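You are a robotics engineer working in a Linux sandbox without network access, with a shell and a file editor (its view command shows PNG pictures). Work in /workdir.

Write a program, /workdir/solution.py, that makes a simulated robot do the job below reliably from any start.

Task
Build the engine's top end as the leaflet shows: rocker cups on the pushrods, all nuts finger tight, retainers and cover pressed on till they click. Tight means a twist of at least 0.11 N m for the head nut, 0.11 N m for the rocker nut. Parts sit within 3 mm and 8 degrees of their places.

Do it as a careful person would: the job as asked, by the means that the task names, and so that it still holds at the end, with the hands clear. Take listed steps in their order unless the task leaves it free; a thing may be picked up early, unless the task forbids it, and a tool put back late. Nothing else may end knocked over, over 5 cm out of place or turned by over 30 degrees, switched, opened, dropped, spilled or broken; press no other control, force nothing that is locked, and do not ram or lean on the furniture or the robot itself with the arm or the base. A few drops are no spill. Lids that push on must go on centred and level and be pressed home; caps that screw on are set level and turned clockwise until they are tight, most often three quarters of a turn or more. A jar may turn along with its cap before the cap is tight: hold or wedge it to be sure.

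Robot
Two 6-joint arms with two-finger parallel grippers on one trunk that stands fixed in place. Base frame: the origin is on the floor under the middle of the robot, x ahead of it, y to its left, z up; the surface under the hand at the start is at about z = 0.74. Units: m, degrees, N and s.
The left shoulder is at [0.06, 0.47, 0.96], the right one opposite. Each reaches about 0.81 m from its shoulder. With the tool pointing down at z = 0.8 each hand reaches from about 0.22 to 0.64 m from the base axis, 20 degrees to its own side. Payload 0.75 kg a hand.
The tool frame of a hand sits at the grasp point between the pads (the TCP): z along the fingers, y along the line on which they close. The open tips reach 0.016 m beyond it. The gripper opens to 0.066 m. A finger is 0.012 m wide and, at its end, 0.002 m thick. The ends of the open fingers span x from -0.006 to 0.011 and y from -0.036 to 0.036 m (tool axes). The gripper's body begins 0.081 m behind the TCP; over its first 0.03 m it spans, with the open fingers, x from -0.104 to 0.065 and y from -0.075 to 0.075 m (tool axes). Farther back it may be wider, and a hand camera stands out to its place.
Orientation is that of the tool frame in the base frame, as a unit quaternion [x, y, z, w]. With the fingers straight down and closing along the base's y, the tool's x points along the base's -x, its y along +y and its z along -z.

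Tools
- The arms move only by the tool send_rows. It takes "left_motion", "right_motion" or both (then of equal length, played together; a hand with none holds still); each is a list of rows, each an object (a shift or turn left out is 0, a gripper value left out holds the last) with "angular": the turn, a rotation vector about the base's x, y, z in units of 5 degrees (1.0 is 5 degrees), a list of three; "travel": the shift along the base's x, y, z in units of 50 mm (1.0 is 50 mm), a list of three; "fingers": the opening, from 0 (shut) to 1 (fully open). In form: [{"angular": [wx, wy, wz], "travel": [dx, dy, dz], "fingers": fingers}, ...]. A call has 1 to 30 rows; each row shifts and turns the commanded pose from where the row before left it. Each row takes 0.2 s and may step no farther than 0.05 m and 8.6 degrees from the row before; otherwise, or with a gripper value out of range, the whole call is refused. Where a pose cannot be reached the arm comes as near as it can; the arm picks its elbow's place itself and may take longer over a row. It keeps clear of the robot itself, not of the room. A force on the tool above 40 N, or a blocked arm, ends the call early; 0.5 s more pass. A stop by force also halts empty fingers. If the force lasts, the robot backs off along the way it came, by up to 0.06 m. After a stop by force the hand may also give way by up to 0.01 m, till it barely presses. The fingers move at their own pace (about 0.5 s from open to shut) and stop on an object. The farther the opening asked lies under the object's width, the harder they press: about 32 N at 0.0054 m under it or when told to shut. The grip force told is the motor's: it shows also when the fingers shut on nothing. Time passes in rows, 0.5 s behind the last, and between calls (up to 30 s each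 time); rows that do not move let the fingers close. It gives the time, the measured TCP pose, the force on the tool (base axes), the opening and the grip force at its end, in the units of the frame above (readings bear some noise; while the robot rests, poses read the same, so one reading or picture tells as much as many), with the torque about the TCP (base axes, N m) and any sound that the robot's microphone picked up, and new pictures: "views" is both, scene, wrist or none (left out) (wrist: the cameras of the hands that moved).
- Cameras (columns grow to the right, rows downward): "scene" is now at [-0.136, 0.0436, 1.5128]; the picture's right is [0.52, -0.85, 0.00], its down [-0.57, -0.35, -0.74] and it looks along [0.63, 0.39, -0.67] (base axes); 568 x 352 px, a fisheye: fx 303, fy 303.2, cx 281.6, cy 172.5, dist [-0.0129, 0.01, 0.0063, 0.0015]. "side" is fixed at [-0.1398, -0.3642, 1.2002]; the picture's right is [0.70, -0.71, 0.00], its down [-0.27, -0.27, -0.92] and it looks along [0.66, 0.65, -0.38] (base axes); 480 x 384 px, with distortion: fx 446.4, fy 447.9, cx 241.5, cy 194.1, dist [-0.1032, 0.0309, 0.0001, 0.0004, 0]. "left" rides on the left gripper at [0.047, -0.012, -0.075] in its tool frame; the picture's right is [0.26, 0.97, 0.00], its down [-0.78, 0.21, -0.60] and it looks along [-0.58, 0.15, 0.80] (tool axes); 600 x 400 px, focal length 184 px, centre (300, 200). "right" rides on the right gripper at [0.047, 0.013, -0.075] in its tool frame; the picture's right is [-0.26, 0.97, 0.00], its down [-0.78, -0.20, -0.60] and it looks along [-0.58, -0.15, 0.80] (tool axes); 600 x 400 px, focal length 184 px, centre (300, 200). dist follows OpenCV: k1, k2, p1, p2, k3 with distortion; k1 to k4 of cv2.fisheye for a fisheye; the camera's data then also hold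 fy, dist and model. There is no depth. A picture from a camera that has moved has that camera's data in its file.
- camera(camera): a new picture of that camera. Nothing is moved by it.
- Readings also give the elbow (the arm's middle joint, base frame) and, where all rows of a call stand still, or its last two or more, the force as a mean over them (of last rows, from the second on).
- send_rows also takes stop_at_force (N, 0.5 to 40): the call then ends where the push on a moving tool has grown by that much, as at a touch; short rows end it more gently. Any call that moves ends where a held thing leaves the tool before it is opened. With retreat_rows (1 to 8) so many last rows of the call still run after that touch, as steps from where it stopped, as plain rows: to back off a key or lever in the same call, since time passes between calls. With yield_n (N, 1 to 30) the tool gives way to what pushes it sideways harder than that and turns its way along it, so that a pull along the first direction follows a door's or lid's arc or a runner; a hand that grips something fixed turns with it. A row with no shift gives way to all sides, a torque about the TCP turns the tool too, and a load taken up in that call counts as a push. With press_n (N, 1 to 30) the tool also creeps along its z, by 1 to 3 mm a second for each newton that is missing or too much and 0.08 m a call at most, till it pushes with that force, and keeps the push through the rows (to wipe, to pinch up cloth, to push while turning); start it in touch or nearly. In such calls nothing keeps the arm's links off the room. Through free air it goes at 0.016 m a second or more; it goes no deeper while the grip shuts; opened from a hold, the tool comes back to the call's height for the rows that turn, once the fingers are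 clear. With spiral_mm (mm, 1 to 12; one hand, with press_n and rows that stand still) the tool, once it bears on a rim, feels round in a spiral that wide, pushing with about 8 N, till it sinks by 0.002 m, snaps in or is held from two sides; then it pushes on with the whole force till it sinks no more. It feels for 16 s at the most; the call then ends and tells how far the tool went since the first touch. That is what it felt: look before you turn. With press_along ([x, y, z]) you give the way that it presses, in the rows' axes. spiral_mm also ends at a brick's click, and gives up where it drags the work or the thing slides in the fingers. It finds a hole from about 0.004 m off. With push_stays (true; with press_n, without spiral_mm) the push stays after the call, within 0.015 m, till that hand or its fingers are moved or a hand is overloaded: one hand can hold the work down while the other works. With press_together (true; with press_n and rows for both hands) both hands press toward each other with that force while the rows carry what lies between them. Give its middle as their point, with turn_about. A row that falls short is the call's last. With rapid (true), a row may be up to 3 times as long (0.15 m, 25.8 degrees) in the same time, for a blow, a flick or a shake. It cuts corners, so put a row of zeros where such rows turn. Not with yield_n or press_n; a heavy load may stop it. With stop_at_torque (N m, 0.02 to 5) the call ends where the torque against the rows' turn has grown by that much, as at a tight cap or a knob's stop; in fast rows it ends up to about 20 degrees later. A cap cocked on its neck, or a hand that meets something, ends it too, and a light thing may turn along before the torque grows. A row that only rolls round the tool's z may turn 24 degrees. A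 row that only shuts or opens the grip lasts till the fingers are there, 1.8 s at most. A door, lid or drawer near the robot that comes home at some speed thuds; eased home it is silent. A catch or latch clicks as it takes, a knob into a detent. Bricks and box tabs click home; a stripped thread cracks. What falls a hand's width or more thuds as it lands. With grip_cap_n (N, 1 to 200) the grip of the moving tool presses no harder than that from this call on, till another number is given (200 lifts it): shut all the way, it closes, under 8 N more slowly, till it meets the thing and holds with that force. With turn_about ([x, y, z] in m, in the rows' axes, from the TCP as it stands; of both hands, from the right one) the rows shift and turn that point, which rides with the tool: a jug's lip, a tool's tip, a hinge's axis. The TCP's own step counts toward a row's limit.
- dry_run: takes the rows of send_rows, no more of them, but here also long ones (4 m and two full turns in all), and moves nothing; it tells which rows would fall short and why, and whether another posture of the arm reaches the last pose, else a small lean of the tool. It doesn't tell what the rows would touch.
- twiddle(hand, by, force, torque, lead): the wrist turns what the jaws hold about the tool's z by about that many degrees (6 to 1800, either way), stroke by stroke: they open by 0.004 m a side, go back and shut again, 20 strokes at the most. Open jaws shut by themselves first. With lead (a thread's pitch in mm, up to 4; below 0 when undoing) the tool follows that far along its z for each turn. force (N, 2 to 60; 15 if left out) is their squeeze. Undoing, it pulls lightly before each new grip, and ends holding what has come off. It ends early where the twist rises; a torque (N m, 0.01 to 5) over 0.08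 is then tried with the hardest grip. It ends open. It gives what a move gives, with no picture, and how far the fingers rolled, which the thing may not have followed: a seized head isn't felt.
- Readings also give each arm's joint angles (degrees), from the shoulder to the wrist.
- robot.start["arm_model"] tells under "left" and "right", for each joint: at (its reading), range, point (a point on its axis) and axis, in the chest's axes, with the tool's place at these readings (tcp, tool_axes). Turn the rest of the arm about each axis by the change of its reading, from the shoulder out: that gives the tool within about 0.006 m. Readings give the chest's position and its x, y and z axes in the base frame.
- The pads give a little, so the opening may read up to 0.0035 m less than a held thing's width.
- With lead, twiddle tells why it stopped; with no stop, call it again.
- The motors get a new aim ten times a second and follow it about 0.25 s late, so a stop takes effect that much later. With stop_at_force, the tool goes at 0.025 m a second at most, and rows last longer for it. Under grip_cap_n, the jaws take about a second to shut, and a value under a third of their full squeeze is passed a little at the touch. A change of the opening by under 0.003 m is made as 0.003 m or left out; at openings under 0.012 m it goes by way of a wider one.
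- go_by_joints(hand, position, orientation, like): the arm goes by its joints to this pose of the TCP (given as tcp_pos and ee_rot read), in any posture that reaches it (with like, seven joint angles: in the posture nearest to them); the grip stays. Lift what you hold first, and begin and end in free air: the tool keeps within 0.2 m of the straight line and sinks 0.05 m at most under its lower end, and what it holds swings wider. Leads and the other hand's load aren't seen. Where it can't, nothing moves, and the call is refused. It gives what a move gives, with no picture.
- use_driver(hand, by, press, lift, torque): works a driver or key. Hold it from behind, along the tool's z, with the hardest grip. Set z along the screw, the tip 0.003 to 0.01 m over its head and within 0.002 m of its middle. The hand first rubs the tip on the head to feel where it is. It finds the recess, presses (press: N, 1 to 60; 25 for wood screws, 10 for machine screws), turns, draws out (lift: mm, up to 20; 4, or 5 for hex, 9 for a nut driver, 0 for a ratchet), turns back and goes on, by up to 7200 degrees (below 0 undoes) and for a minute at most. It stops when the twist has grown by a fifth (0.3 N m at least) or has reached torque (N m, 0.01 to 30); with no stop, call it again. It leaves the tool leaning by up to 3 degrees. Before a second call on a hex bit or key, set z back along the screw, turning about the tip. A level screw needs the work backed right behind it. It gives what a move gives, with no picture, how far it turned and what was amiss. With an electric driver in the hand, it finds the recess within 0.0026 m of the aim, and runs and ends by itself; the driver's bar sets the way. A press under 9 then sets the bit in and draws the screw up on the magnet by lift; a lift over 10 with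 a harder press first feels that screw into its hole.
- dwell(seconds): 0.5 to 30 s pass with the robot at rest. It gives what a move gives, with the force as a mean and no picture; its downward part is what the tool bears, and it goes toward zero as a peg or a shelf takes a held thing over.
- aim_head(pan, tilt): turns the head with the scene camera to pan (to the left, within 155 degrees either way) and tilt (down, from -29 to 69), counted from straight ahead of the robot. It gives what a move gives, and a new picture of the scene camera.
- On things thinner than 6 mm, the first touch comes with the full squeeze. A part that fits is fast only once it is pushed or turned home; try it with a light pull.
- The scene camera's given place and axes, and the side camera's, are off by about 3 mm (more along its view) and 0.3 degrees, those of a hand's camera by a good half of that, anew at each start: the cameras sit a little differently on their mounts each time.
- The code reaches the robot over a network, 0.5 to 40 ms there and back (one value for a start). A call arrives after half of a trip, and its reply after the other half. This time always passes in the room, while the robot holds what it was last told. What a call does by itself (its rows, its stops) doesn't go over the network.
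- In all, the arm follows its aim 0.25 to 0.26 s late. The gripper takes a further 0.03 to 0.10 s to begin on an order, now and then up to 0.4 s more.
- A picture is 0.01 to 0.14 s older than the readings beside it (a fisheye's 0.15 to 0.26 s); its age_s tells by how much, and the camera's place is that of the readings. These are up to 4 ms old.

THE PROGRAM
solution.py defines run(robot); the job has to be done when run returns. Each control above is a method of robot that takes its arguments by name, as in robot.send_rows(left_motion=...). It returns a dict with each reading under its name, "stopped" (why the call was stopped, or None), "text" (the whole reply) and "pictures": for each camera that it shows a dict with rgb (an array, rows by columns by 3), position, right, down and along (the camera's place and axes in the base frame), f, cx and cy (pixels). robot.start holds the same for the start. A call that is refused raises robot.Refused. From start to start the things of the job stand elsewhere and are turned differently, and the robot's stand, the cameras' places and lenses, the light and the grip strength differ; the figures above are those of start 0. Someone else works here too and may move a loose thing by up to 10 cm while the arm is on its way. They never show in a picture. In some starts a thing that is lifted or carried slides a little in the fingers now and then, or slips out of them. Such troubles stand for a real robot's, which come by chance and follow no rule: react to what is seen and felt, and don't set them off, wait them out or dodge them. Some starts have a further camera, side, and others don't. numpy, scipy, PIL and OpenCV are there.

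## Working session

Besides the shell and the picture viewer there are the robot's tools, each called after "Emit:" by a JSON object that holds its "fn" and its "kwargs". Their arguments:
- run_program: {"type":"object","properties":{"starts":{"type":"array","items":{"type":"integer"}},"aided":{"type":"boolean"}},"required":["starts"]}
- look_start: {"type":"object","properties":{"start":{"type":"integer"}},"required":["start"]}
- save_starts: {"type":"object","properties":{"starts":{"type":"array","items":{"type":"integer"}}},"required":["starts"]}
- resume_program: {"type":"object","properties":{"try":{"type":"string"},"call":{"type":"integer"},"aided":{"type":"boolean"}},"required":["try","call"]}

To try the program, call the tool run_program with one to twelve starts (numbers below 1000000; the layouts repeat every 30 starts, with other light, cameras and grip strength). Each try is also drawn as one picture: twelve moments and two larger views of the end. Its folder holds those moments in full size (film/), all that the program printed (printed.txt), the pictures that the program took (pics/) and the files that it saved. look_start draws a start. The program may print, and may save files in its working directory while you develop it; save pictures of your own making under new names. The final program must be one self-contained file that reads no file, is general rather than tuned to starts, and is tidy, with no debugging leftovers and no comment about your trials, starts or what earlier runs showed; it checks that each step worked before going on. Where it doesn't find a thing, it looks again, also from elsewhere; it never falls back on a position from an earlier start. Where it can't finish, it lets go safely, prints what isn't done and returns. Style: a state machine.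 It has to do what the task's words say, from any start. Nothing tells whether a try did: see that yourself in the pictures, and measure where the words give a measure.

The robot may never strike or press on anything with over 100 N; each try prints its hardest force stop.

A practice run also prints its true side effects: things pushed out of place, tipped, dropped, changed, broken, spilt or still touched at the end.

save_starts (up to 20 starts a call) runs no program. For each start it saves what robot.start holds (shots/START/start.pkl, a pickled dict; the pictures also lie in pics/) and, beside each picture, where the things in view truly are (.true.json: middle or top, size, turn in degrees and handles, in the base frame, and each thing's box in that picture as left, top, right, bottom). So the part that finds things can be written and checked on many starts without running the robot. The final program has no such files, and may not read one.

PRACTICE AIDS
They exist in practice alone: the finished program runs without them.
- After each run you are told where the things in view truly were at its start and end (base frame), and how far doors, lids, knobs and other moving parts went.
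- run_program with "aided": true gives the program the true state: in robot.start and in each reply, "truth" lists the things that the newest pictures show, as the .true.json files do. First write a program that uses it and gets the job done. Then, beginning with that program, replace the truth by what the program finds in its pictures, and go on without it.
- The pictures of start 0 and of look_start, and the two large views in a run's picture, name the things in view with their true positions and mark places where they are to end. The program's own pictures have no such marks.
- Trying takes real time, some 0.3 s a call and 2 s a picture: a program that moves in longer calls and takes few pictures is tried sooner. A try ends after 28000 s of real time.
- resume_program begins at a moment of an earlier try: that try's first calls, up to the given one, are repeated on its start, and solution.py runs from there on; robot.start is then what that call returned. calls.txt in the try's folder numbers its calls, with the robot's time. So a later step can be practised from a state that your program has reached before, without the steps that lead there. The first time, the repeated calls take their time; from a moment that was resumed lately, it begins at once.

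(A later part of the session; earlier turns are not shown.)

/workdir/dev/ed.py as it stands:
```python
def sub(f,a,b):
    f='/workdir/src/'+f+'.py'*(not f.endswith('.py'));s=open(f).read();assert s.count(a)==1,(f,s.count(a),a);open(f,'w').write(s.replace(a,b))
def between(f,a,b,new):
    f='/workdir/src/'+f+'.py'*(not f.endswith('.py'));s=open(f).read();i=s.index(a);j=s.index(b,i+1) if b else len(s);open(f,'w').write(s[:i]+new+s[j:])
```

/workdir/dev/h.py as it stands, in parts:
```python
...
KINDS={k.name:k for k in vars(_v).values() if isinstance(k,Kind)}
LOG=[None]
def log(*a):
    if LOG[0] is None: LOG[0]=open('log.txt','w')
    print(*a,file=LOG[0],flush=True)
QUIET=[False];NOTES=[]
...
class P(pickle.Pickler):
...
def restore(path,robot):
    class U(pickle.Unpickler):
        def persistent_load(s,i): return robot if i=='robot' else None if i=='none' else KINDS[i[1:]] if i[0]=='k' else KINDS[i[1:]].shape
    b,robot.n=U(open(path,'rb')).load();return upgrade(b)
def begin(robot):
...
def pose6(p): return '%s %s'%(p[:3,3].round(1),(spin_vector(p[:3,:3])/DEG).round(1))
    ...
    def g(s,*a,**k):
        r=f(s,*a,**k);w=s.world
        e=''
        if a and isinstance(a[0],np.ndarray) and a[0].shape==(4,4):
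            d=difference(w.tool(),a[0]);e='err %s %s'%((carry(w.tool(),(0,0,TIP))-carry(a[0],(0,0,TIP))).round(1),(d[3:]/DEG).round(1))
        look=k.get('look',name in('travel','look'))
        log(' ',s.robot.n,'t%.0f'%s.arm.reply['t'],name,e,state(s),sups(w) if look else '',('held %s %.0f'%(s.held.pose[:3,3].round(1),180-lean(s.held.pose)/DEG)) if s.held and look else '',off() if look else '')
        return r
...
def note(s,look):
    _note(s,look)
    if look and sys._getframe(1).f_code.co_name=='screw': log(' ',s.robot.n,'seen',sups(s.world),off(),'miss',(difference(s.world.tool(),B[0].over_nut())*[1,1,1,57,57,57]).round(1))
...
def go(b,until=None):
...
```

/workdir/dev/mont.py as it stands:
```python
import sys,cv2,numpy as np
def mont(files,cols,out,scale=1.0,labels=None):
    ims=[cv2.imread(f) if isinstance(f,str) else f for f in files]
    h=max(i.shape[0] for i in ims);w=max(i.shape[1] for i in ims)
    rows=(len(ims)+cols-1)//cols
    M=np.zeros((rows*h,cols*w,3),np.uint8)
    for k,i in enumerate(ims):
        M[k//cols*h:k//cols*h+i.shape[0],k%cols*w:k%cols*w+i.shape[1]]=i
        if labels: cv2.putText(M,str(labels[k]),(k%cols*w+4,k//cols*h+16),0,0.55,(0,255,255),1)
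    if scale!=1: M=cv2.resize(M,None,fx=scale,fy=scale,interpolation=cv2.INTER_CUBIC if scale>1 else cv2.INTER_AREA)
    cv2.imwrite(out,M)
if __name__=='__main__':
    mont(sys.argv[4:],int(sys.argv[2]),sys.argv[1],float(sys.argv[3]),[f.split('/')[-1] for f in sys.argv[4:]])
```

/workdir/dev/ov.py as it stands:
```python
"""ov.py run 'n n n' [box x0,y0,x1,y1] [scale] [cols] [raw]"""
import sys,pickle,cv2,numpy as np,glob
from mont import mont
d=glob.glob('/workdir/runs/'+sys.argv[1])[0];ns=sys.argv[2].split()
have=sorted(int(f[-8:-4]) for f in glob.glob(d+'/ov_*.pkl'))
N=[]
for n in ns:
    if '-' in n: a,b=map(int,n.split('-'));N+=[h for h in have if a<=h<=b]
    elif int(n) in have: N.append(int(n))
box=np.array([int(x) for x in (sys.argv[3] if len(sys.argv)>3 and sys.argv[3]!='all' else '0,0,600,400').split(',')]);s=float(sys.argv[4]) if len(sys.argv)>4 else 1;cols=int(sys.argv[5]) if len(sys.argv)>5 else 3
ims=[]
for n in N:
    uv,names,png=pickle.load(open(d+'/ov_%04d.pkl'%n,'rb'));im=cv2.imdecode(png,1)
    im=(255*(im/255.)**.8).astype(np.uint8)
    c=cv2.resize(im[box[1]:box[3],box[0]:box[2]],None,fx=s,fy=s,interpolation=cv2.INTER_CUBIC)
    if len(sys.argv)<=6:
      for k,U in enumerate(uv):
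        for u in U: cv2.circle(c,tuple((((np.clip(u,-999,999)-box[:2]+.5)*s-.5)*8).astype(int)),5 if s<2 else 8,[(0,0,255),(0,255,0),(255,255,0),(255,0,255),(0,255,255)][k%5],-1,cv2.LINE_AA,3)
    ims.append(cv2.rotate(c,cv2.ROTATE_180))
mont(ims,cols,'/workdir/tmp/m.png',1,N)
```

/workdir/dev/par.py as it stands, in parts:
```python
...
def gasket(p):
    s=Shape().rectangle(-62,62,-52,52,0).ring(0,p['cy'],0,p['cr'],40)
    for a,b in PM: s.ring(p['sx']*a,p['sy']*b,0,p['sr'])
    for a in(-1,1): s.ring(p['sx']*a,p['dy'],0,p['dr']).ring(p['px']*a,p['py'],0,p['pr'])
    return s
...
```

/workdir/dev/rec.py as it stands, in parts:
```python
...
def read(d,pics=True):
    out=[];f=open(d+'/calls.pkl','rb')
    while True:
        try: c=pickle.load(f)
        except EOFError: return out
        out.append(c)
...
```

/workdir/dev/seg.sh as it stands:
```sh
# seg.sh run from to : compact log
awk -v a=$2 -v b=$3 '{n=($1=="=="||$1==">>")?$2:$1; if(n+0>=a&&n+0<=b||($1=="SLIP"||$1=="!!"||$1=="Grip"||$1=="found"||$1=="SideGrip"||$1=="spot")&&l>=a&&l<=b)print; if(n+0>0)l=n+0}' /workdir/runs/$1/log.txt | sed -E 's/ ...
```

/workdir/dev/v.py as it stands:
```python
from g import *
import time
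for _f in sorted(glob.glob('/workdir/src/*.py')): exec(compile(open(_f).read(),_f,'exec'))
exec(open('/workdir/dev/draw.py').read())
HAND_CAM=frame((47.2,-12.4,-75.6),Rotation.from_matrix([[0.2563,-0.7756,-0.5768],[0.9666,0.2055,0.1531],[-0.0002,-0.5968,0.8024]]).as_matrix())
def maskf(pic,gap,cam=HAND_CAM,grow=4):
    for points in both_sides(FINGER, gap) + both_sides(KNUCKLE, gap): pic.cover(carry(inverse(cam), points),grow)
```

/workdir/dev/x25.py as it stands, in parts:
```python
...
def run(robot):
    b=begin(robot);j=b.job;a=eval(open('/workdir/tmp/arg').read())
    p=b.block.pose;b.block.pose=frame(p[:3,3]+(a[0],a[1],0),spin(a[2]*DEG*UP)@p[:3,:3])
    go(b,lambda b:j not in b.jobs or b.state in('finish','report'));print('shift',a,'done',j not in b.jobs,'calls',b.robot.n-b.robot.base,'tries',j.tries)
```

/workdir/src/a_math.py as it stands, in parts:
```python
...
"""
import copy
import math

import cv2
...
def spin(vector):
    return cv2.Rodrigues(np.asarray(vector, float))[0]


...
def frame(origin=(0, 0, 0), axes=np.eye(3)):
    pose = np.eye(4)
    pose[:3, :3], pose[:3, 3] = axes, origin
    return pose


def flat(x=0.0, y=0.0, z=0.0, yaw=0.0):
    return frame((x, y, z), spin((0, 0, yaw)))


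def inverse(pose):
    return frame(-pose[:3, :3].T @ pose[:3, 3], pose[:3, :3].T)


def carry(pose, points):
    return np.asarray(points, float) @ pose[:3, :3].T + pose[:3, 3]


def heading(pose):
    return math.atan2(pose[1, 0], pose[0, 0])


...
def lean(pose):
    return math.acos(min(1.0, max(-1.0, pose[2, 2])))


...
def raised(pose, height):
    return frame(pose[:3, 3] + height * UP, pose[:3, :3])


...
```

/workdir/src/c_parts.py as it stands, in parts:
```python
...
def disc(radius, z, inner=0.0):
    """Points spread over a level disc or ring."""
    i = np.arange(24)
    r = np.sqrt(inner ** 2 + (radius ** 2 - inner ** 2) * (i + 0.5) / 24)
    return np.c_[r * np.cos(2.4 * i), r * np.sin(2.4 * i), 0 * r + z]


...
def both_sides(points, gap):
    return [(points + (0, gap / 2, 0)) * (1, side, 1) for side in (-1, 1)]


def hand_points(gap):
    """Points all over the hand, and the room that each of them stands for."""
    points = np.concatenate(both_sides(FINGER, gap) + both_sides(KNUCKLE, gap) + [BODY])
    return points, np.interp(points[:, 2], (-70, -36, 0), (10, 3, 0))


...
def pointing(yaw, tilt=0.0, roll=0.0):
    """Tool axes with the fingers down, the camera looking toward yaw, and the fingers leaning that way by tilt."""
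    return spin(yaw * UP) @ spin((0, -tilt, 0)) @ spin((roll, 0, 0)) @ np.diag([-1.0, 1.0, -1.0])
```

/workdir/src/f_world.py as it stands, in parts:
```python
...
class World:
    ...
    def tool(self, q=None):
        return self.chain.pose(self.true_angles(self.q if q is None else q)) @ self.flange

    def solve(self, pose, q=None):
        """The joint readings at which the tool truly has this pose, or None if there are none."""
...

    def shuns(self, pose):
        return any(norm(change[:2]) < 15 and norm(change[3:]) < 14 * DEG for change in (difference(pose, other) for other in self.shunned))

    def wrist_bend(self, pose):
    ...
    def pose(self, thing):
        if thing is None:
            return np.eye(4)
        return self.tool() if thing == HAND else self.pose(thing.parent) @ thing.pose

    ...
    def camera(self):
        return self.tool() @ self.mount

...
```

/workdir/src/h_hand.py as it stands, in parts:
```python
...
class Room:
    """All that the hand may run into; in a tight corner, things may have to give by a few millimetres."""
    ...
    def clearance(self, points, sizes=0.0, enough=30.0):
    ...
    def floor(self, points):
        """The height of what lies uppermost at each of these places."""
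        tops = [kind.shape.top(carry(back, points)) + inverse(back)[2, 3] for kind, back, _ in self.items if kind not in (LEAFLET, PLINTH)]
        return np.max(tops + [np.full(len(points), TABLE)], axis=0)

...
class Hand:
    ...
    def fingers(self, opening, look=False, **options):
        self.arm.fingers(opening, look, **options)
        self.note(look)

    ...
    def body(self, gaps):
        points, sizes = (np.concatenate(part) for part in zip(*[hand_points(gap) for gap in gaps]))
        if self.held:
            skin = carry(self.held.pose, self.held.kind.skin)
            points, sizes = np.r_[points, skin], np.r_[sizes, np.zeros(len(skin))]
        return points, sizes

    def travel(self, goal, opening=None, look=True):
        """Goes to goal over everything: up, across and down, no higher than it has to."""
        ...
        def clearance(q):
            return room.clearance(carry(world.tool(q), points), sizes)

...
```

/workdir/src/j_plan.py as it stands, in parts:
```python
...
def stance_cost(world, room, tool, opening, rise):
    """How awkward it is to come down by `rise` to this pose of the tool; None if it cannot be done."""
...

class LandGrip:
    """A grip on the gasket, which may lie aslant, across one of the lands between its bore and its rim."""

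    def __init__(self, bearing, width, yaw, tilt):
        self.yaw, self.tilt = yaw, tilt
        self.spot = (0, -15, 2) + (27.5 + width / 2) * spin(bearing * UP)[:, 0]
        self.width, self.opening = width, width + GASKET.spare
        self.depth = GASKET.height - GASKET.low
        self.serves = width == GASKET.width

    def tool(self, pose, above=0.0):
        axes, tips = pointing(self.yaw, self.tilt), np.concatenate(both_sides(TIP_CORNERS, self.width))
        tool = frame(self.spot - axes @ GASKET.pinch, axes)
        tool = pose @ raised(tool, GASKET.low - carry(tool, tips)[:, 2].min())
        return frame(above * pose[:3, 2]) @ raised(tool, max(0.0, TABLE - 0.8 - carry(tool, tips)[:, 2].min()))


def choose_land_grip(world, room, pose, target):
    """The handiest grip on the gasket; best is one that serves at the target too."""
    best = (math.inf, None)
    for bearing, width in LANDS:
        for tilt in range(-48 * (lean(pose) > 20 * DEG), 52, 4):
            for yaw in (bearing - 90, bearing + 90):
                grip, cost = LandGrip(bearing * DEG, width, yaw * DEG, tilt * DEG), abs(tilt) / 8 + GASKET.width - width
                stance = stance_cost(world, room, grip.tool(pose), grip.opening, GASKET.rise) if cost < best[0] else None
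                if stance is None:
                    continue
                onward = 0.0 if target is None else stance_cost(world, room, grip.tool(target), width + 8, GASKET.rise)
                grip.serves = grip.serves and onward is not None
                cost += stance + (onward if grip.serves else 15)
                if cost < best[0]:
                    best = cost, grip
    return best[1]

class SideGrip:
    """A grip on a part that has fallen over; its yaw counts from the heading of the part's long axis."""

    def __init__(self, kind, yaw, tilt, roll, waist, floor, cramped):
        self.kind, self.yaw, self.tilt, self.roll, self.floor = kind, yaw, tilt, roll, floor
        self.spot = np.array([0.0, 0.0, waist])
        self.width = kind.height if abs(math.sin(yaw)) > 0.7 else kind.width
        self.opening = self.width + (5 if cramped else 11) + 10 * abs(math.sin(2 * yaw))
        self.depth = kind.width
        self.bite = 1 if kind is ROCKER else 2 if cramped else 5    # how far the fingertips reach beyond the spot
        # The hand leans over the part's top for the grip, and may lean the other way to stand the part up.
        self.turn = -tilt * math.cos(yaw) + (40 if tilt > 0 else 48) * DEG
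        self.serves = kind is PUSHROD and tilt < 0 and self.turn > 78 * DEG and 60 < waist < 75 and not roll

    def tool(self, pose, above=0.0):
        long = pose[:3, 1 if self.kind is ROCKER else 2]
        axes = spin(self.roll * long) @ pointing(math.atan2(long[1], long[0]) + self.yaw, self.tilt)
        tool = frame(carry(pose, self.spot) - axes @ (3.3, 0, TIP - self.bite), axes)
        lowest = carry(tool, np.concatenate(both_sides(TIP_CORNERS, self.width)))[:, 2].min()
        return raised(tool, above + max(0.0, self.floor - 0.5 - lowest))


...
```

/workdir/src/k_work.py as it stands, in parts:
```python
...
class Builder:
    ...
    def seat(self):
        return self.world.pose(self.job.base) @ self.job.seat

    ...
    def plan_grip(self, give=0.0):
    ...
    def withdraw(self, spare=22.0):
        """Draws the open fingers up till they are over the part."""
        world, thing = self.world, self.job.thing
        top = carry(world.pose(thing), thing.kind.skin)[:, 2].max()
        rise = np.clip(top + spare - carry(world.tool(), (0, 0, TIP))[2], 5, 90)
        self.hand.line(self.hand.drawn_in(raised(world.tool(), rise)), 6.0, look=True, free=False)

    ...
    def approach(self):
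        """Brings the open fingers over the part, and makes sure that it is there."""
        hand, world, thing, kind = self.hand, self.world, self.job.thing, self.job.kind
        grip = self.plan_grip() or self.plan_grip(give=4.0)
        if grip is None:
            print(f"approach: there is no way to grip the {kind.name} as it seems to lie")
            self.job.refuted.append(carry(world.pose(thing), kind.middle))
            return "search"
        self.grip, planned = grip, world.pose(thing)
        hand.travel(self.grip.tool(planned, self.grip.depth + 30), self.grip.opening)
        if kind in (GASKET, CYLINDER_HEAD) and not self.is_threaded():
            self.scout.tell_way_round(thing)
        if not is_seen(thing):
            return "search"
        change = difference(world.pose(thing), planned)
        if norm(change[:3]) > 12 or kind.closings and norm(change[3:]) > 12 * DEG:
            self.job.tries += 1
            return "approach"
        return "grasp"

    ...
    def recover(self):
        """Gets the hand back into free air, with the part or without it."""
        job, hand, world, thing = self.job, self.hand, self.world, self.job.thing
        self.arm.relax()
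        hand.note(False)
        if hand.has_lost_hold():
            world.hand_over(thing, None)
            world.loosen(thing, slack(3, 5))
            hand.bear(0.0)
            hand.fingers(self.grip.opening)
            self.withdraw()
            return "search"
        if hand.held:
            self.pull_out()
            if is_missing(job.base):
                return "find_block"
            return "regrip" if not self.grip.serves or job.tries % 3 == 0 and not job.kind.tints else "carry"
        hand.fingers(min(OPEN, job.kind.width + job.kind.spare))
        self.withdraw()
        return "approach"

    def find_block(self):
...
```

Emit:
{"fn": "run_program", "kwargs": {"starts": [146,147,149,151,152,153], "aided": true}}

```text
start 146: the program ran to its end; ended at 712 s after 204 calls; force stops 0; side effects: none; picture: runs/075_start146/film.png
truly, at the start (base frame, m): locating dowel middle [0.464, 0.19, 0.76], turned -64.0 degrees; locating dowel middle [0.487, 0.145, 0.76], turned -64.0 degrees; copper head gasket middle [0.317, 0.504, 0.755], turned -110.0 degrees; cylinder head middle [0.504, 0.586, 0.784], turned -94.0 degrees; valve spring middle [0.411, 0.163, 0.761], turned -64.0 degrees; engine pushrod middle [0.517, 0.082, 0.805], turned -64.0 degrees; rocker arm middle [0.434, 0.052, 0.757], turned -64.0 degrees; valve spring middle [0.433, 0.118, 0.761], turned -64.0 degrees; engine pushrod middle [0.542, 0.033, 0.805], turned -64.0 degrees; rocker arm middle [0.454, 0.012, 0.757], turned -64.0 degrees; head nut middle [0.303, 0.11, 0.761], turned -64.0 degrees; head nut middle [0.329, 0.058, 0.761], turned -64.0 degrees; head nut middle [0.354, 0.006, 0.761], turned -64.0 degrees; head nut middle [0.38, -0.046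, 0.761], turned -64.0 degrees; spring retainer middle [0.357, 0.137, 0.754], turned -64.0 degrees; rocker nut middle [0.498, -0.014, 0.757], turned -64.0 degrees
truly, at the end (base frame, m): locating dowel middle [0.445, 0.394, 0.824], turned -68.0 degrees; locating dowel middle [0.445, 0.286, 0.824], turned -40.0 degrees; copper head gasket middle [0.309, 0.471, 0.752], turned -106.0 degrees; cylinder head middle [0.504, 0.586, 0.784], turned -94.0 degrees; valve spring middle [0.41, 0.163, 0.761], turned -64.0 degrees; engine pushrod middle [0.517, 0.082, 0.805], turned -64.0 degrees; rocker arm middle [0.434, 0.052, 0.757], turned -64.0 degrees; valve spring middle [0.433, 0.118, 0.761], turned -64.0 degrees; engine pushrod middle [0.542, 0.033, 0.805], turned -64.0 degrees; rocker arm middle [0.454, 0.012, 0.757], turned -64.0 degrees; head nut middle [0.303, 0.11, 0.761], turned -64.0 degrees; head nut middle [0.329, 0.058, 0.761], turned -64.0 degrees; head nut middle [0.354, 0.006, 0.761], turned -64.0 degrees; head nut middle [0.38, -0.046, 0.761], turned -64.0 degrees; spring retainer middle [0.357, 0.137, 0.754], turned -64.0 degrees; rocker nut middle [0.498, -0.013, 0.757], turned -64.0 degrees
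0 56 way at [  24 -130   -9] carry calls 24 tries 2 0.88/4 0.89/4 set 0.95/0
1 85 way at [ 15 -38   1] carry calls 12 tries 1 0.87/0 0.86/0
2 101 way at [  99 -108   60] carry calls 25 tries 2 0.74/63 0.78/62 set 1.01/0
3 130 low at [-32 -31  -2] carry calls 26 tries 2 0.78/12 0.75/12 set 1.00/0
4 160 low at [-24   1   1] carry calls 11 tries 1 0.91/0 0.91/0
5 175 low at [-22 -35  -2] recover calls 29 tries 8 0.84/11 0.86/12 [grasp: the fingers missed] [approach: the arm's way is barred] [approach: the arm's way is barred] [approach: the arm's way is barred] [approach: the arm's way is barred] [approach: the arm's way is barred]

start 147: the program ran to its end; ended at 624 s after 186 calls; force stops 0; side effects: none; picture: runs/075_start147/film.png
truly, at the start (base frame, m): locating dowel middle [0.528, 0.184, 0.76], turned -92.0 degrees; locating dowel middle [0.526, 0.134, 0.76], turned -92.0 degrees; copper head gasket middle [0.308, 0.519, 0.755], turned -108.0 degrees; cylinder head middle [0.53, 0.575, 0.784], turned -82.0 degrees; valve spring middle [0.468, 0.186, 0.761], turned -92.0 degrees; engine pushrod middle [0.524, 0.064, 0.805], turned -92.0 degrees; rocker arm middle [0.436, 0.077, 0.757], turned -92.0 degrees; valve spring middle [0.466, 0.136, 0.761], turned -92.0 degrees; engine pushrod middle [0.522, 0.009, 0.805], turned -92.0 degrees; rocker arm middle [0.434, 0.032, 0.757], turned -92.0 degrees; head nut middle [0.348, 0.19, 0.761], turned -92.0 degrees; head nut middle [0.346, 0.132, 0.761], turned -92.0 degrees; head nut middle [0.344, 0.074, 0.761], turned -92.0 degrees; head nut middle [0.342, 0.016, 0.761], turned -92.0 degrees; spring retainer middle [0.408, 0.188, 0.754], turned -92.0 degrees; rocker nut middle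 [0.461, -0.011, 0.757], turned -92.0 degrees
truly, at the end (base frame, m): locating dowel middle [0.445, 0.394, 0.824], turned -71.0 degrees; locating dowel middle [0.445, 0.286, 0.824], turned -51.0 degrees; copper head gasket middle [0.455, 0.341, 0.823], turned -90.0 degrees; cylinder head middle [0.53, 0.575, 0.784], turned -82.0 degrees; valve spring middle [0.468, 0.186, 0.761], turned -92.0 degrees; engine pushrod middle [0.524, 0.064, 0.805], turned -92.0 degrees; rocker arm middle [0.436, 0.077, 0.757], turned -92.0 degrees; valve spring middle [0.467, 0.136, 0.761], turned -92.0 degrees; engine pushrod middle [0.522, 0.009, 0.805], turned -92.0 degrees; rocker arm middle [0.435, 0.032, 0.757], turned -92.0 degrees; head nut middle [0.348, 0.19, 0.761], turned -92.0 degrees; head nut middle [0.346, 0.132, 0.761], turned -92.0 degrees; head nut middle [0.344, 0.074, 0.761], turned -92.0 degrees; head nut middle [0.342, 0.016, 0.761], turned -92.0 degrees; spring retainer middle [0.408, 0.188, 0.754], turned -92.0 degrees; rocker nut middle [0.462, -0.011, 0.757], turned -92.0 degrees
0 55 low at [ 11 -56  -1] carry calls 11 tries 1 0.95/10 0.94/11
1 70 way at [ 22 -35   1] carry calls 10 tries 1 0.90/0 0.87/0
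2 84 low at [-27 -13   1] carry calls 10 tries 1 0.90/0 0.90/0
3 98 low at [20  2  1] carry calls 10 tries 1 0.93/0 0.93/0
4 112 way at [ 138 -182  110] carry calls 11 tries 1 0.53/12 0.74/0
5 127 low at [56 38 -2] carry calls 12 tries 1 0.96/10 0.96/10
6 143 low at [-38  29   1] carry calls 12 tries 1 0.91/0 0.91/0
7 159 way at [ -2 -27   1] carry calls 12 tries 1 0.94/0 0.92/0
done True []

start 149: the program ran to its end; ended at 790 s after 218 calls; force stops 0; side effects: none; picture: runs/075_start149/film.png
truly, at the start (base frame, m): locating dowel middle [0.567, 0.103, 0.76], turned -116.0 degrees; locating dowel middle [0.544, 0.058, 0.76], turned -116.0 degrees; copper head gasket middle [0.306, 0.553, 0.755], turned -100.0 degrees; cylinder head middle [0.537, 0.537, 0.784], turned -96.0 degrees; valve spring middle [0.513, 0.13, 0.761], turned -116.0 degrees; engine pushrod middle [0.513, -0.004, 0.805], turned -116.0 degrees; rocker arm middle [0.439, 0.044, 0.757], turned -116.0 degrees; valve spring middle [0.491, 0.085, 0.761], turned -116.0 degrees; engine pushrod middle [0.489, -0.054, 0.805], turned -116.0 degrees; rocker arm middle [0.419, 0.003, 0.757], turned -116.0 degrees; head nut middle [0.405, 0.183, 0.761], turned -116.0 degrees; head nut middle [0.38, 0.131, 0.761], turned -116.0 degrees; head nut middle [0.354, 0.079, 0.761], turned -116.0 degrees; head nut middle [0.328, 0.027, 0.761], turned -116.0 degrees; spring retainer middle [0.459, 0.156, 0.754], turned -116.0 degrees; rocker nut middle [0.426, -0.047, 0.757], turned -116.0 degrees
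truly, at the end (base frame, m): locating dowel middle [0.445, 0.394, 0.824], turned -92.0 degrees; locating dowel middle [0.445, 0.286, 0.824], turned -70.0 degrees; copper head gasket middle [0.454, 0.34, 0.823], turned -90.0 degrees; cylinder head middle [0.537, 0.537, 0.784], turned -96.0 degrees; valve spring middle [0.512, 0.131, 0.761], turned -116.0 degrees; engine pushrod middle [0.513, -0.004, 0.805], turned -116.0 degrees; rocker arm middle [0.438, 0.044, 0.757], turned -116.0 degrees; valve spring middle [0.49, 0.086, 0.761], turned -116.0 degrees; engine pushrod middle [0.489, -0.053, 0.805], turned -116.0 degrees; rocker arm middle [0.418, 0.004, 0.757], turned -116.0 degrees; head nut middle [0.404, 0.183, 0.761], turned -116.0 degrees; head nut middle [0.378, 0.131, 0.761], turned -116.0 degrees; head nut middle [0.353, 0.079, 0.761], turned -116.0 degrees; head nut middle [0.327, 0.027, 0.761], turned -116.0 degrees; spring retainer middle [0.458, 0.157, 0.754], turned -116.0 degrees; rocker nut middle [0.425, -0.046, 0.757], turned -116.0 degrees
0 52 low at [ 1 27  1] carry calls 13 tries 1 0.87/0 0.88/0
1 69 low at [-19   5   1] carry calls 10 tries 1 0.92/0 0.93/0
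2 83 way at [ 144 -197   93] carry calls 31 tries 2 0.39/8 0.30/2 0.37/10 0.30/13 0.56/32 0.93/27 set 1.02/0
3 118 way at [ 46 -70  -1] carry calls 11 tries 1 0.89/3 0.89/3
4 133 low at [75 -1 -2] carry calls 13 tries 1 0.93/8 0.93/8
5 150 way at [ 38 -53  -5] carry calls 23 tries 2 0.95/8 0.97/8 set 1.01/0
6 177 way at [ 35 -24   1] carry calls 10 tries 1 0.93/1 0.93/0
7 191 low at [ 31 -21   1] carry calls 11 tries 1 0.93/0 0.93/0
done True []

start 151: the program ran to its end; ended at 791 s after 221 calls; force stops 0; side effects: none; picture: runs/075_start151/film.png
truly, at the start (base frame, m): locating dowel middle [0.576, 0.067, 0.76], turned -116.0 degrees; locating dowel middle [0.554, 0.022, 0.76], turned -116.0 degrees; copper head gasket middle [0.357, 0.589, 0.755], turned -86.0 degrees; cylinder head middle [0.526, 0.54, 0.784], turned -101.0 degrees; valve spring middle [0.522, 0.093, 0.761], turned -116.0 degrees; engine pushrod middle [0.523, -0.041, 0.805], turned -116.0 degrees; rocker arm middle [0.448, 0.007, 0.757], turned -116.0 degrees; valve spring middle [0.5, 0.048, 0.761], turned -116.0 degrees; engine pushrod middle [0.499, -0.09, 0.805], turned -116.0 degrees; rocker arm middle [0.428, -0.034, 0.757], turned -116.0 degrees; head nut middle [0.414, 0.146, 0.761], turned -116.0 degrees; head nut middle [0.389, 0.094, 0.761], turned -116.0 degrees; head nut middle [0.363, 0.042, 0.761], turned -116.0 degrees; head nut middle [0.338, -0.01, 0.761], turned -116.0 degrees; spring retainer middle [0.468, 0.12, 0.754], turned -116.0 degrees; rocker nut middle [0.435, -0.084, 0.757], turned -116.0 degrees
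truly, at the end (base frame, m): locating dowel middle [0.445, 0.394, 0.824], turned -80.0 degrees; locating dowel middle [0.445, 0.286, 0.824], turned -70.0 degrees; copper head gasket middle [0.455, 0.34, 0.823], turned -89.0 degrees; cylinder head middle [0.526, 0.54, 0.784], turned -101.0 degrees; valve spring middle [0.521, 0.094, 0.761], turned -116.0 degrees; engine pushrod middle [0.522, -0.04, 0.805], turned -116.0 degrees; rocker arm middle [0.447, 0.007, 0.757], turned -116.0 degrees; valve spring middle [0.499, 0.049, 0.761], turned -116.0 degrees; engine pushrod middle [0.498, -0.089, 0.805], turned -116.0 degrees; rocker arm middle [0.428, -0.033, 0.757], turned -116.0 degrees; head nut middle [0.412, 0.146, 0.761], turned -116.0 degrees; head nut middle [0.387, 0.094, 0.761], turned -116.0 degrees; head nut middle [0.362, 0.042, 0.761], turned -116.0 degrees; head nut middle [0.337, -0.011, 0.761], turned -116.0 degrees; spring retainer middle [0.467, 0.12, 0.754], turned -116.0 degrees; rocker nut middle [0.435, -0.083, 0.757], turned -116.0 degrees
0 52 way at [ -29 -183   -9] carry calls 13 tries 1 0.90/3 0.93/3
no way the gasket has left the fingers
1 70 low at [ 17 -43   0] carry calls 12 tries 1 1.01/11 1.01/11
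2 86 way at [ -19 -224   -9] carry calls 24 tries 2 0.80/4 0.86/5 set 1.03/0
3 115 low at [55 -8  9] carry calls 11 tries 1 0.88/7 0.89/7
4 130 way at [ 24 -59  -3] carry calls 11 tries 1 0.96/9 0.96/9
5 145 low at [-13  33   1] carry calls 23 tries 2 0.89/0 0.90/0 set 1.02/0
6 172 low at [54 33 -4] carry calls 13 tries 1 0.86/7 0.87/8
7 189 low at [34 48 -6] carry calls 21 tries 2 0.93/7 0.95/7 set 1.02/0
done True []

start 152: the program ran to its end; ended at 862 s after 215 calls; force stops 0; side effects: none; picture: runs/075_start152/film.png
truly, at the start (base frame, m): locating dowel middle [0.512, 0.155, 0.76], turned -108.0 degrees; locating dowel middle [0.496, 0.108, 0.76], turned -108.0 degrees; copper head gasket middle [0.33, 0.576, 0.755], turned -113.0 degrees; cylinder head middle [0.505, 0.534, 0.784], turned -65.0 degrees; valve spring middle [0.455, 0.174, 0.761], turned -108.0 degrees; engine pushrod middle [0.474, 0.041, 0.805], turned -108.0 degrees; rocker arm middle [0.394, 0.078, 0.757], turned -108.0 degrees; valve spring middle [0.439, 0.127, 0.761], turned -108.0 degrees; engine pushrod middle [0.457, -0.011, 0.805], turned -108.0 degrees; rocker arm middle [0.38, 0.036, 0.757], turned -108.0 degrees; head nut middle [0.341, 0.211, 0.761], turned -108.0 degrees; head nut middle [0.323, 0.156, 0.761], turned -108.0 degrees; head nut middle [0.305, 0.101, 0.761], turned -108.0 degrees; head nut middle [0.287, 0.046, 0.761], turned -108.0 degrees; spring retainer middle [0.398, 0.193, 0.754], turned -108.0 degrees; rocker nut middle [0.393, -0.013, 0.757], turned -108.0 degrees
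truly, at the end (base frame, m): locating dowel middle [0.445, 0.394, 0.824], turned -80.0 degrees; locating dowel middle [0.445, 0.286, 0.824], turned -31.0 degrees; copper head gasket middle [0.454, 0.341, 0.823], turned 90.0 degrees; cylinder head middle [0.505, 0.534, 0.784], turned -65.0 degrees; valve spring middle [0.455, 0.174, 0.761], turned -108.0 degrees; engine pushrod middle [0.474, 0.042, 0.805], turned -108.0 degrees; rocker arm middle [0.394, 0.078, 0.757], turned -108.0 degrees; valve spring middle [0.439, 0.127, 0.761], turned -108.0 degrees; engine pushrod middle [0.457, -0.011, 0.805], turned -108.0 degrees; rocker arm middle [0.38, 0.036, 0.757], turned -108.0 degrees; head nut middle [0.341, 0.212, 0.761], turned -108.0 degrees; head nut middle [0.323, 0.156, 0.761], turned -108.0 degrees; head nut middle [0.305, 0.101, 0.761], turned -108.0 degrees; head nut middle [0.287, 0.046, 0.761], turned -108.0 degrees; spring retainer middle [0.398, 0.193, 0.754], turned -108.0 degrees; rocker nut middle [0.393, -0.013, 0.757], turned -108.0 degrees
0 50 way at [  67 -114   24] carry calls 11 tries 1 0.90/36 0.90/36
1 66 low at [ 38 -35  -2] carry calls 11 tries 1 0.93/8 0.94/8
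no way the gasket has left the fingers
2 82 low at [ 38 -38  -2] carry calls 10 tries 1 0.92/7 0.92/7
3 96 way at [ 67 -94   4] carry calls 10 tries 1 0.87/10 0.86/10
4 110 way at [  85 -177   59] carry calls 37 tries 2 0.78/63 0.29/21 0.22/1 0.73/63 0.34/18 0.22/43 0.18/5 0.29/6 0.71/62 set 1.00/0
5 151 low at [  5 -69  -2] carry calls 10 tries 1 0.92/8 0.89/8
6 165 low at [-40   3   1] carry calls 13 tries 1 0.90/0 0.91/0
7 182 low at [-50 -23  -2] carry calls 21 tries 2 0.88/10 0.86/10 set 0.99/0
done True []

start 153: the program ran to its end; ended at 974 s after 216 calls; force stops 0; side effects: none; picture: runs/075_start153/film.png
truly, at the start (base frame, m): locating dowel middle [0.547, 0.152, 0.76], turned -83.0 degrees; locating dowel middle [0.553, 0.103, 0.76], turned -83.0 degrees; copper head gasket middle [0.433, 0.564, 0.755], turned -105.0 degrees; cylinder head middle [0.593, 0.566, 0.784], turned -87.0 degrees; valve spring middle [0.488, 0.145, 0.761], turned -83.0 degrees; engine pushrod middle [0.561, 0.033, 0.805], turned -83.0 degrees; rocker arm middle [0.473, 0.032, 0.757], turned -83.0 degrees; valve spring middle [0.494, 0.095, 0.761], turned -83.0 degrees; engine pushrod middle [0.568, -0.022, 0.805], turned -83.0 degrees; rocker arm middle [0.478, -0.012, 0.757], turned -83.0 degrees; head nut middle [0.368, 0.131, 0.761], turned -83.0 degrees; head nut middle [0.375, 0.073, 0.761], turned -83.0 degrees; head nut middle [0.382, 0.016, 0.761], turned -83.0 degrees; head nut middle [0.389, -0.042, 0.761], turned -83.0 degrees; spring retainer middle [0.428, 0.138, 0.754], turned -83.0 degrees; rocker nut middle [0.511, -0.051, 0.757], turned -83.0 degrees
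truly, at the end (base frame, m): locating dowel middle [0.495, 0.394, 0.824], turned -59.0 degrees; locating dowel middle [0.495, 0.286, 0.824], turned -59.0 degrees; copper head gasket middle [0.506, 0.34, 0.823], turned -90.0 degrees; cylinder head middle [0.593, 0.566, 0.784], turned -87.0 degrees; valve spring middle [0.487, 0.145, 0.761], turned -83.0 degrees; engine pushrod middle [0.561, 0.033, 0.805], turned -83.0 degrees; rocker arm middle [0.472, 0.032, 0.757], turned -83.0 degrees; valve spring middle [0.493, 0.095, 0.761], turned -83.0 degrees; engine pushrod middle [0.568, -0.021, 0.805], turned -83.0 degrees; rocker arm middle [0.478, -0.012, 0.757], turned -83.0 degrees; head nut middle [0.368, 0.131, 0.761], turned -83.0 degrees; head nut middle [0.375, 0.073, 0.761], turned -83.0 degrees; head nut middle [0.382, 0.015, 0.761], turned -83.0 degrees; head nut middle [0.389, -0.042, 0.761], turned -83.0 degrees; spring retainer middle [0.428, 0.138, 0.754], turned -83.0 degrees; rocker nut middle [0.511, -0.05, 0.757], turned -83.0 degrees
0 52 way at [  53 -207   94] carry calls 10 tries 1 0.51/15 0.91/23
1 66 way at [  71 -211   94] carry calls 11 tries 1 0.57/15 0.91/22
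2 81 way at [ 21 -76   0] carry calls 10 tries 1 0.94/3 0.95/3
3 95 low at [31 26  2] carry calls 12 tries 1 0.92/2 0.93/2
4 111 way at [ 34 -89  -7] carry calls 12 tries 1 0.98/3 0.98/4
5 127 way at [  36 -160   59] carry calls 43 tries 2 0.75/62 0.33/36 0.46/64 0.23/17 0.75/63 0.30/17 0.25/77 0.52/77 0.17/1 0.24/2 0.48/67 0.21/0 0.57/62 0.37/61 0.65/63 0.74/63 set 0.91/0
6 174 way at [  73 -214   93] carry calls 11 tries 1 0.57/18 0.89/22
7 189 way at [  40 -147   47] carry calls 12 tries 1 0.82/53 0.84/53
done True []
```

```bash
cd /workdir/dev; sh seg.sh 075_start146 178 200 150 | head -48; python3 ov.py 075_start146 "180-196" all 0.55 5
```

```text
 178 line F[0 0 -2] gap 48.8 
== 178 search gasket left 17 tries 0
 179 travel F[0 -1 -3] gap 65.6 head:0.64 
 found 0.84 [297.4 477. 752.8] [8.3 -10.9 -104.7] lean 12 6s
 180 travel F[1 0 1] gap 65.6 head:0.71 
 found 0.86 [297.5 477.4 752.5] [8.4 -11.4 -104.8] lean 12 16s
== 180 approach gasket left 17 tries 1
 182 travel F[2 1 2] gap 50.0 
== 182 grasp gasket left 17 tries 1
 183 line F[-3 -1 2] gap 50.0 
 184 line F[-10 2 24] gap 50.4 
 185 line F[-9 3 24] gap 50.0 
 186 line F[-1 2 22] gap 48.8 
 187 fingers F[0 0 10] gap 0.0 
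!! grasp: the fingers missed the gasket
== 187 recover gasket left 17 tries 2
 189 fingers F[2 -2 9] gap 47.6 
 190 line F[0 0 -2] gap 48.4 
== 190 approach gasket left 17 tries 2
 192 travel F[2 0 -1] gap 48.4 
== 192 approach gasket left 17 tries 3
!! approach: the arm's way is barred
== 192 recover gasket left 17 tries 4
 194 fingers F[-1 0 -1] gap 48.4 
 195 line F[1 0 -2] gap 48.4 
== 195 approach gasket left 17 tries 4
!! approach: the arm's way is barred
== 195 recover gasket left 17 tries 5
 197 fingers F[-2 0 -2] gap 48.4 
 198 line F[-1 -1 -3] gap 48.4 
== 198 approach gasket left 17 tries 5
!! approach: the arm's way is barred
== 198 recover gasket left 17 tries 6
 200 fingers F[-1 0 0] gap 48.4 
```

View /workdir/tmp/m.png

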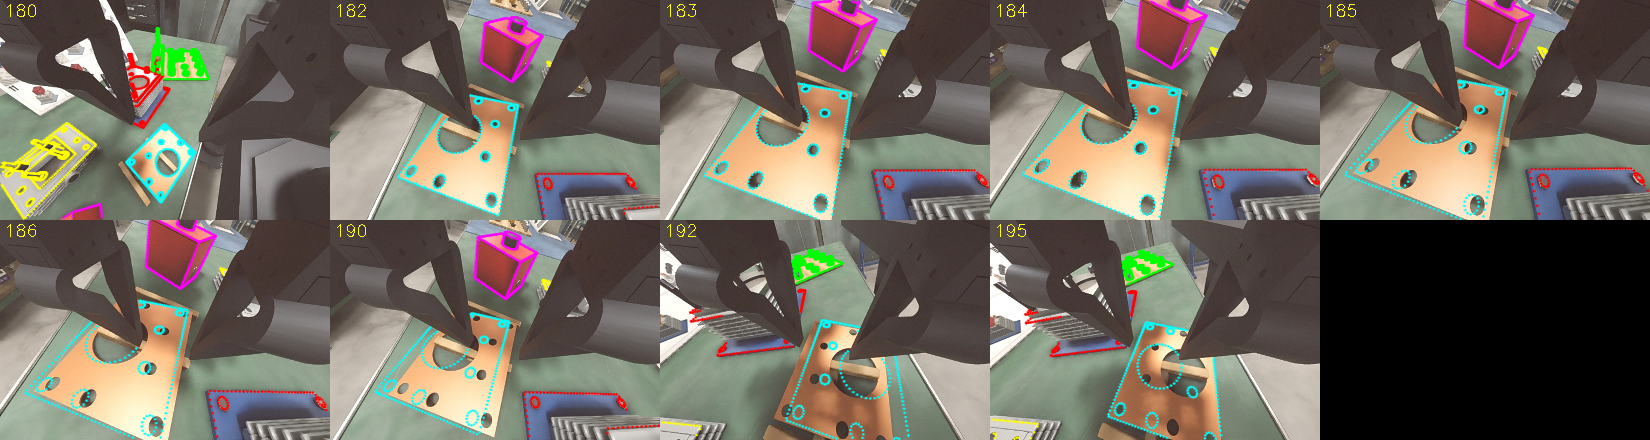

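```bash
cd /workdir/dev; cat > t32.py <<'E'
from h import *
for n in (180,195):
    f=glob.glob('/workdir/runs/075_start146/ck_%04d*'%n)[0]
    class R: start=None
    r=R();b=restore(f,r);w=b.world;th=b.job.thing;LOG[0]=open('/dev/null','w');pose=w.pose(th)
    st=[t for t in w.things if t.kind is STAND][0];print(n,pose6(pose),'in stand',pose6(inverse(st.pose)@pose))
    room=Room(w,[th]);g=b.plan_grip();print(' chosen',g and (g.width,g.yaw/DEG,g.tilt/DEG,g.serves))
    for bearing,width in LANDS:
        for yaw in (bearing-90,bearing+90):
            row=[]
            for tilt in (0,16,32,48):
                q=LandGrip(bearing*DEG,width,yaw*DEG,tilt*DEG);pts,sz=hand_points(q.opening);c=stance_cost(w,room,q.tool(pose),q.opening,30)
                row.append('%.1f/%s'%(room.clearance(carry(q.tool(pose),pts),sz,10),'-' if c is None else '%.0f'%c))
            print('  ',bearing,yaw,row)
    if g:
        goal=g.tool(pose,g.depth+30);print(' q',(b.arm.q/DEG).round(),(w.solve(goal)/DEG).round());pts,sz=b.hand.body([b.arm.gap]);rm=Room(w)
        print(' clear',rm.clearance(carry(w.tool(),pts),sz),rm.clearance(carry(goal,pts),sz),[round(rm.clearance(carry(raised(w.tool(),z),pts),sz)) for z in(20,60,120,200)],[round(rm.clearance(carry(raised(goal,z),pts),sz)) for z in(20,60,120,200)],[None if w.solve(raised(goal,z)) is None else (w.solve(raised(goal,z))/DEG).round() for z in(60,200)])
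E
python3 t32.py
```

```text
180 [297.5 477.4 752.5] [   8.4  -11.4 -104.8] in stand [35.5 -9.  -2. ] [12.4  0.4  4.3]
 chosen None
   90 0 ['-4.1/-', '-3.1/-', '-2.5/-', '-3.2/-']
   90 180 ['-4.1/-', '-4.1/-', '-4.1/-', '-4.1/-']
   0 -90 ['-40.2/-', '1.6/-', '6.5/-', '-10.7/-']
   0 90 ['-7.6/-', '-43.1/-', '-46.0/-', '-47.7/-']
   180 90 ['-2.9/-', '-36.3/-', '-32.9/-', '-48.0/-']
   180 270 ['-33.7/-', '-2.9/-', '-2.8/-', '-3.3/-']
   270 180 ['-44.6/-', '-43.0/-', '-45.5/-', '-41.8/-']
   270 360 ['-43.0/-', '-40.9/-', '-26.6/-', '-12.9/-']
195 [310.6 474.5 752.2] [-10.5  -7.9  74.3] in stand [33.8  4.4 -2.2] [  -0.7   18.8 -174.8]
 chosen (34.5, 270.0, 12.0, False)
   90 0 ['-16.6/-', '-15.6/-', '-18.4/-', '-28.6/-']
   90 180 ['-19.7/-', '-18.7/-', '-3.6/-', '-6.8/-']
   0 -90 ['-3.6/-', '-3.3/-', '-29.6/-', '-41.3/-']
   0 90 ['-3.4/-', '-1.6/-', '-1.9/-', '-9.9/-']
   180 90 ['-8.7/-', '6.8/-', '-8.3/-', '-26.7/-']
   180 270 ['6.8/-', '-2.0/-', '-33.3/-', '-41.3/-']
   270 180 ['2.0/2', '2.9/5', '3.1/-', '-8.2/-']
   270 360 ['2.0/1', '2.0/5', '2.0/-', '-3.9/-']
 q [  -4.   -0.  148.   15.   21. -119.] [   5.   -2.  159.  109.    4. -114.]
 clear 30.0 1.2687065756779106 [30, 30, 30, 30] [5, 20, 30, 30] [array([  5., -19., 156.,  16.,  20., -20.]), array([  5., -37., 137.,   9.,  56., -12.])]
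```

```bash
cd /workdir/dev; python3 - <<'E'
from ed import *
between('j_plan','class LandGrip:','class SideGrip:','''class LandGrip:
    """A grip on the gasket, which may lie aslant, across one of the lands between its bore and its rim."""

    def __init__(self, bearing, width, yaw, tilt, low):
        self.yaw, self.tilt, self.low = yaw, tilt, low
        self.spot = (0, -15, 2) + (27.5 + width / 2) * spin(bearing * UP)[:, 0]
        self.width, self.opening = width, width + GASKET.spare
        self.depth = GASKET.height - low
        self.serves = width == GASKET.width

    def tool(self, pose, above=0.0):
        axes, tips = pointing(self.yaw, self.tilt), np.concatenate(both_sides(TIP_CORNERS, self.width))
        tool = frame(self.spot - axes @ GASKET.pinch, axes)
        tool = pose @ raised(tool, self.low - carry(tool, tips)[:, 2].min())
        return frame(above * pose[:3, 2]) @ raised(tool, max(0.0, TABLE - 0.8 - carry(tool, tips)[:, 2].min()))


def choose_land_grip(world, room, pose, target):
    """The handiest grip on the gasket. Best is one that serves at the target too, with the fingertips well past its edges."""
    best, tilts = (math.inf, None), range(-48 * (lean(pose) > 20 * DEG), 52, 4)
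    for low, (bearing, width), tilt, way in itertools.product((GASKET.low, -0.8), LANDS, tilts, (-90, 90)):
        grip = LandGrip(bearing * DEG, width, (bearing + way) * DEG, tilt * DEG, low)
        cost = abs(tilt) / 8 + GASKET.width - width + 8 * (low - GASKET.low)
        stance = stance_cost(world, room, grip.tool(pose), grip.opening, GASKET.rise) if cost < best[0] else None
        if stance is not None:
            onward = 0.0 if target is None else stance_cost(world, room, grip.tool(target), width + 8, GASKET.rise)
            grip.serves = grip.serves and onward is not None
            best = min(best, (cost + stance + (onward if grip.serves else 15), grip), key=lambda pair: pair[0])
    return best[1]


''')
sub('a_math','import copy\n','import copy\nimport itertools\n')
sub('f_world','''    def shuns(self, pose):
        return any(''','''    def shuns(self, pose):
        """How often about this pose of the tool has led to trouble."""
        return sum(''')
sub('k_work','''        hand.fingers(min(OPEN, job.kind.width + job.kind.spare))
        self.withdraw()
        return "approach"
''','''        hand.fingers(min(OPEN, job.kind.width + job.kind.spare))
        self.withdraw()
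        return "search" if job.kind is GASKET else "approach"    # a touch is enough to shift the gasket
''')
E
sed -i "s/q=LandGrip(bearing\*DEG,width,yaw\*DEG,tilt\*DEG)/q=LandGrip(bearing*DEG,width,yaw*DEG,tilt*DEG,-.8)/; s/g.tilt\/DEG,g.serves/g.tilt\/DEG,g.low,g.serves/" t32.py; python3 t32.py | grep -A1 "^1\|chosen" | grep -v "^--" | head; python3 lint.py | tail -2
cat > x28.py <<'E'
"""a part is let fall again and again, at places along its way"""
from h import *
import h
def run(robot):
    QUIET[0]=True;name,count=open('/workdir/tmp/arg').read().rsplit(' ',1);K=KINDS[name]
    n=int(os.getcwd().split('start')[-1]);rng=np.random.default_rng(n)
    b=begin(robot);go(b,lambda b:b.job and b.job.kind is K and b.state=='carry')
    j=b.job;home=j.home.copy();w=b.world;out=[]
    for k in range(int(count)):
        if b.state!='carry': break
        j.yaw=0.0;mode=rng.choice(["low","low","way"]);a=rng.uniform(0,2*np.pi);r=rng.uniform(20,75)
        if K is not GASKET: p=frame((*rng.normal(size=2)*10,rng.uniform(0,110)))@w.pose(j.thing);mode='up'
        elif mode=='low': p=flat(*np.maximum(home[:2,3]+r*np.array([np.cos(a),np.sin(a)]),(275,0)),home[2,3]+40,heading(home)+rng.normal()*.3)
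        else:
            s=rng.uniform(.1,1);q=b.seat()
            p=flat(*(home[:2,3]*(1-s)+q[:2,3]*s+rng.normal(size=2)*8),q[2,3]+63,heading(home)*(1-s)+heading(q)*s)
        top=Room(w).floor(carry(p,disc(85,0))).max();p[2,3]=max(p[2,3],top+25)
        try: b.hand.travel(p@inverse(j.thing.pose))
        except Trouble as e: out.append('(%s)'%str(e)[-12:])
        b.arm.fingers(min(66,b.arm.gap+9),False);b.arm.fingers(0,False);b.hand.note(False)
        t=[t for t in b.robot.camera(camera='scene').get('truth',[]) if t['name'].endswith(name)]
        t=(np.array(t[0]['centre'])*1000) if t else None
        log('FORCED',mode,pose6(p),t);n0=b.robot.n;NOTES.clear();j.tries=0;b.state='recover'
        go(b,lambda b:b.state in('carry','finish','report') or j not in b.jobs or j.tries>12)
        if b.state=='carry' and j.tries<3: out.append('ok%d'%j.tries)
        else: out.append('\n%d %s at %s %s tries %d %s\n'%(n0,mode,(t-home[:3,3]).round().astype(int) if t is not None else None,b.state,j.tries,' '.join(NOTES).replace('approach: there is ','').replace(' the '+name,'')[:200]))
    if b.state=='carry':
        NOTES.clear();go(b,lambda b:j not in b.jobs or b.state in('finish','report'));out.append('done %s %s'%(j not in b.jobs,NOTES))
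    print(' '.join(out))
E
echo "gasket 8" > ../tmp/arg
```

```text
180 [297.5 477.4 752.5] [   8.4  -11.4 -104.8] in stand [35.5 -9.  -2. ] [12.4  0.4  4.3]
 chosen (39.5, 180.0, 0.0, -0.8, True)
   90 0 ['-1.5/-', '-0.6/-', '-1.5/-', '-1.5/-']
195 [310.6 474.5 752.2] [-10.5  -7.9  74.3] in stand [33.8  4.4 -2.2] [  -0.7   18.8 -174.8]
 chosen (34.5, 270.0, 12.0, -3.5, False)
   90 0 ['-17.1/-', '-15.4/-', '-18.9/-', '-29.1/-']
unused attrs []
long lines [1369] 2518
```

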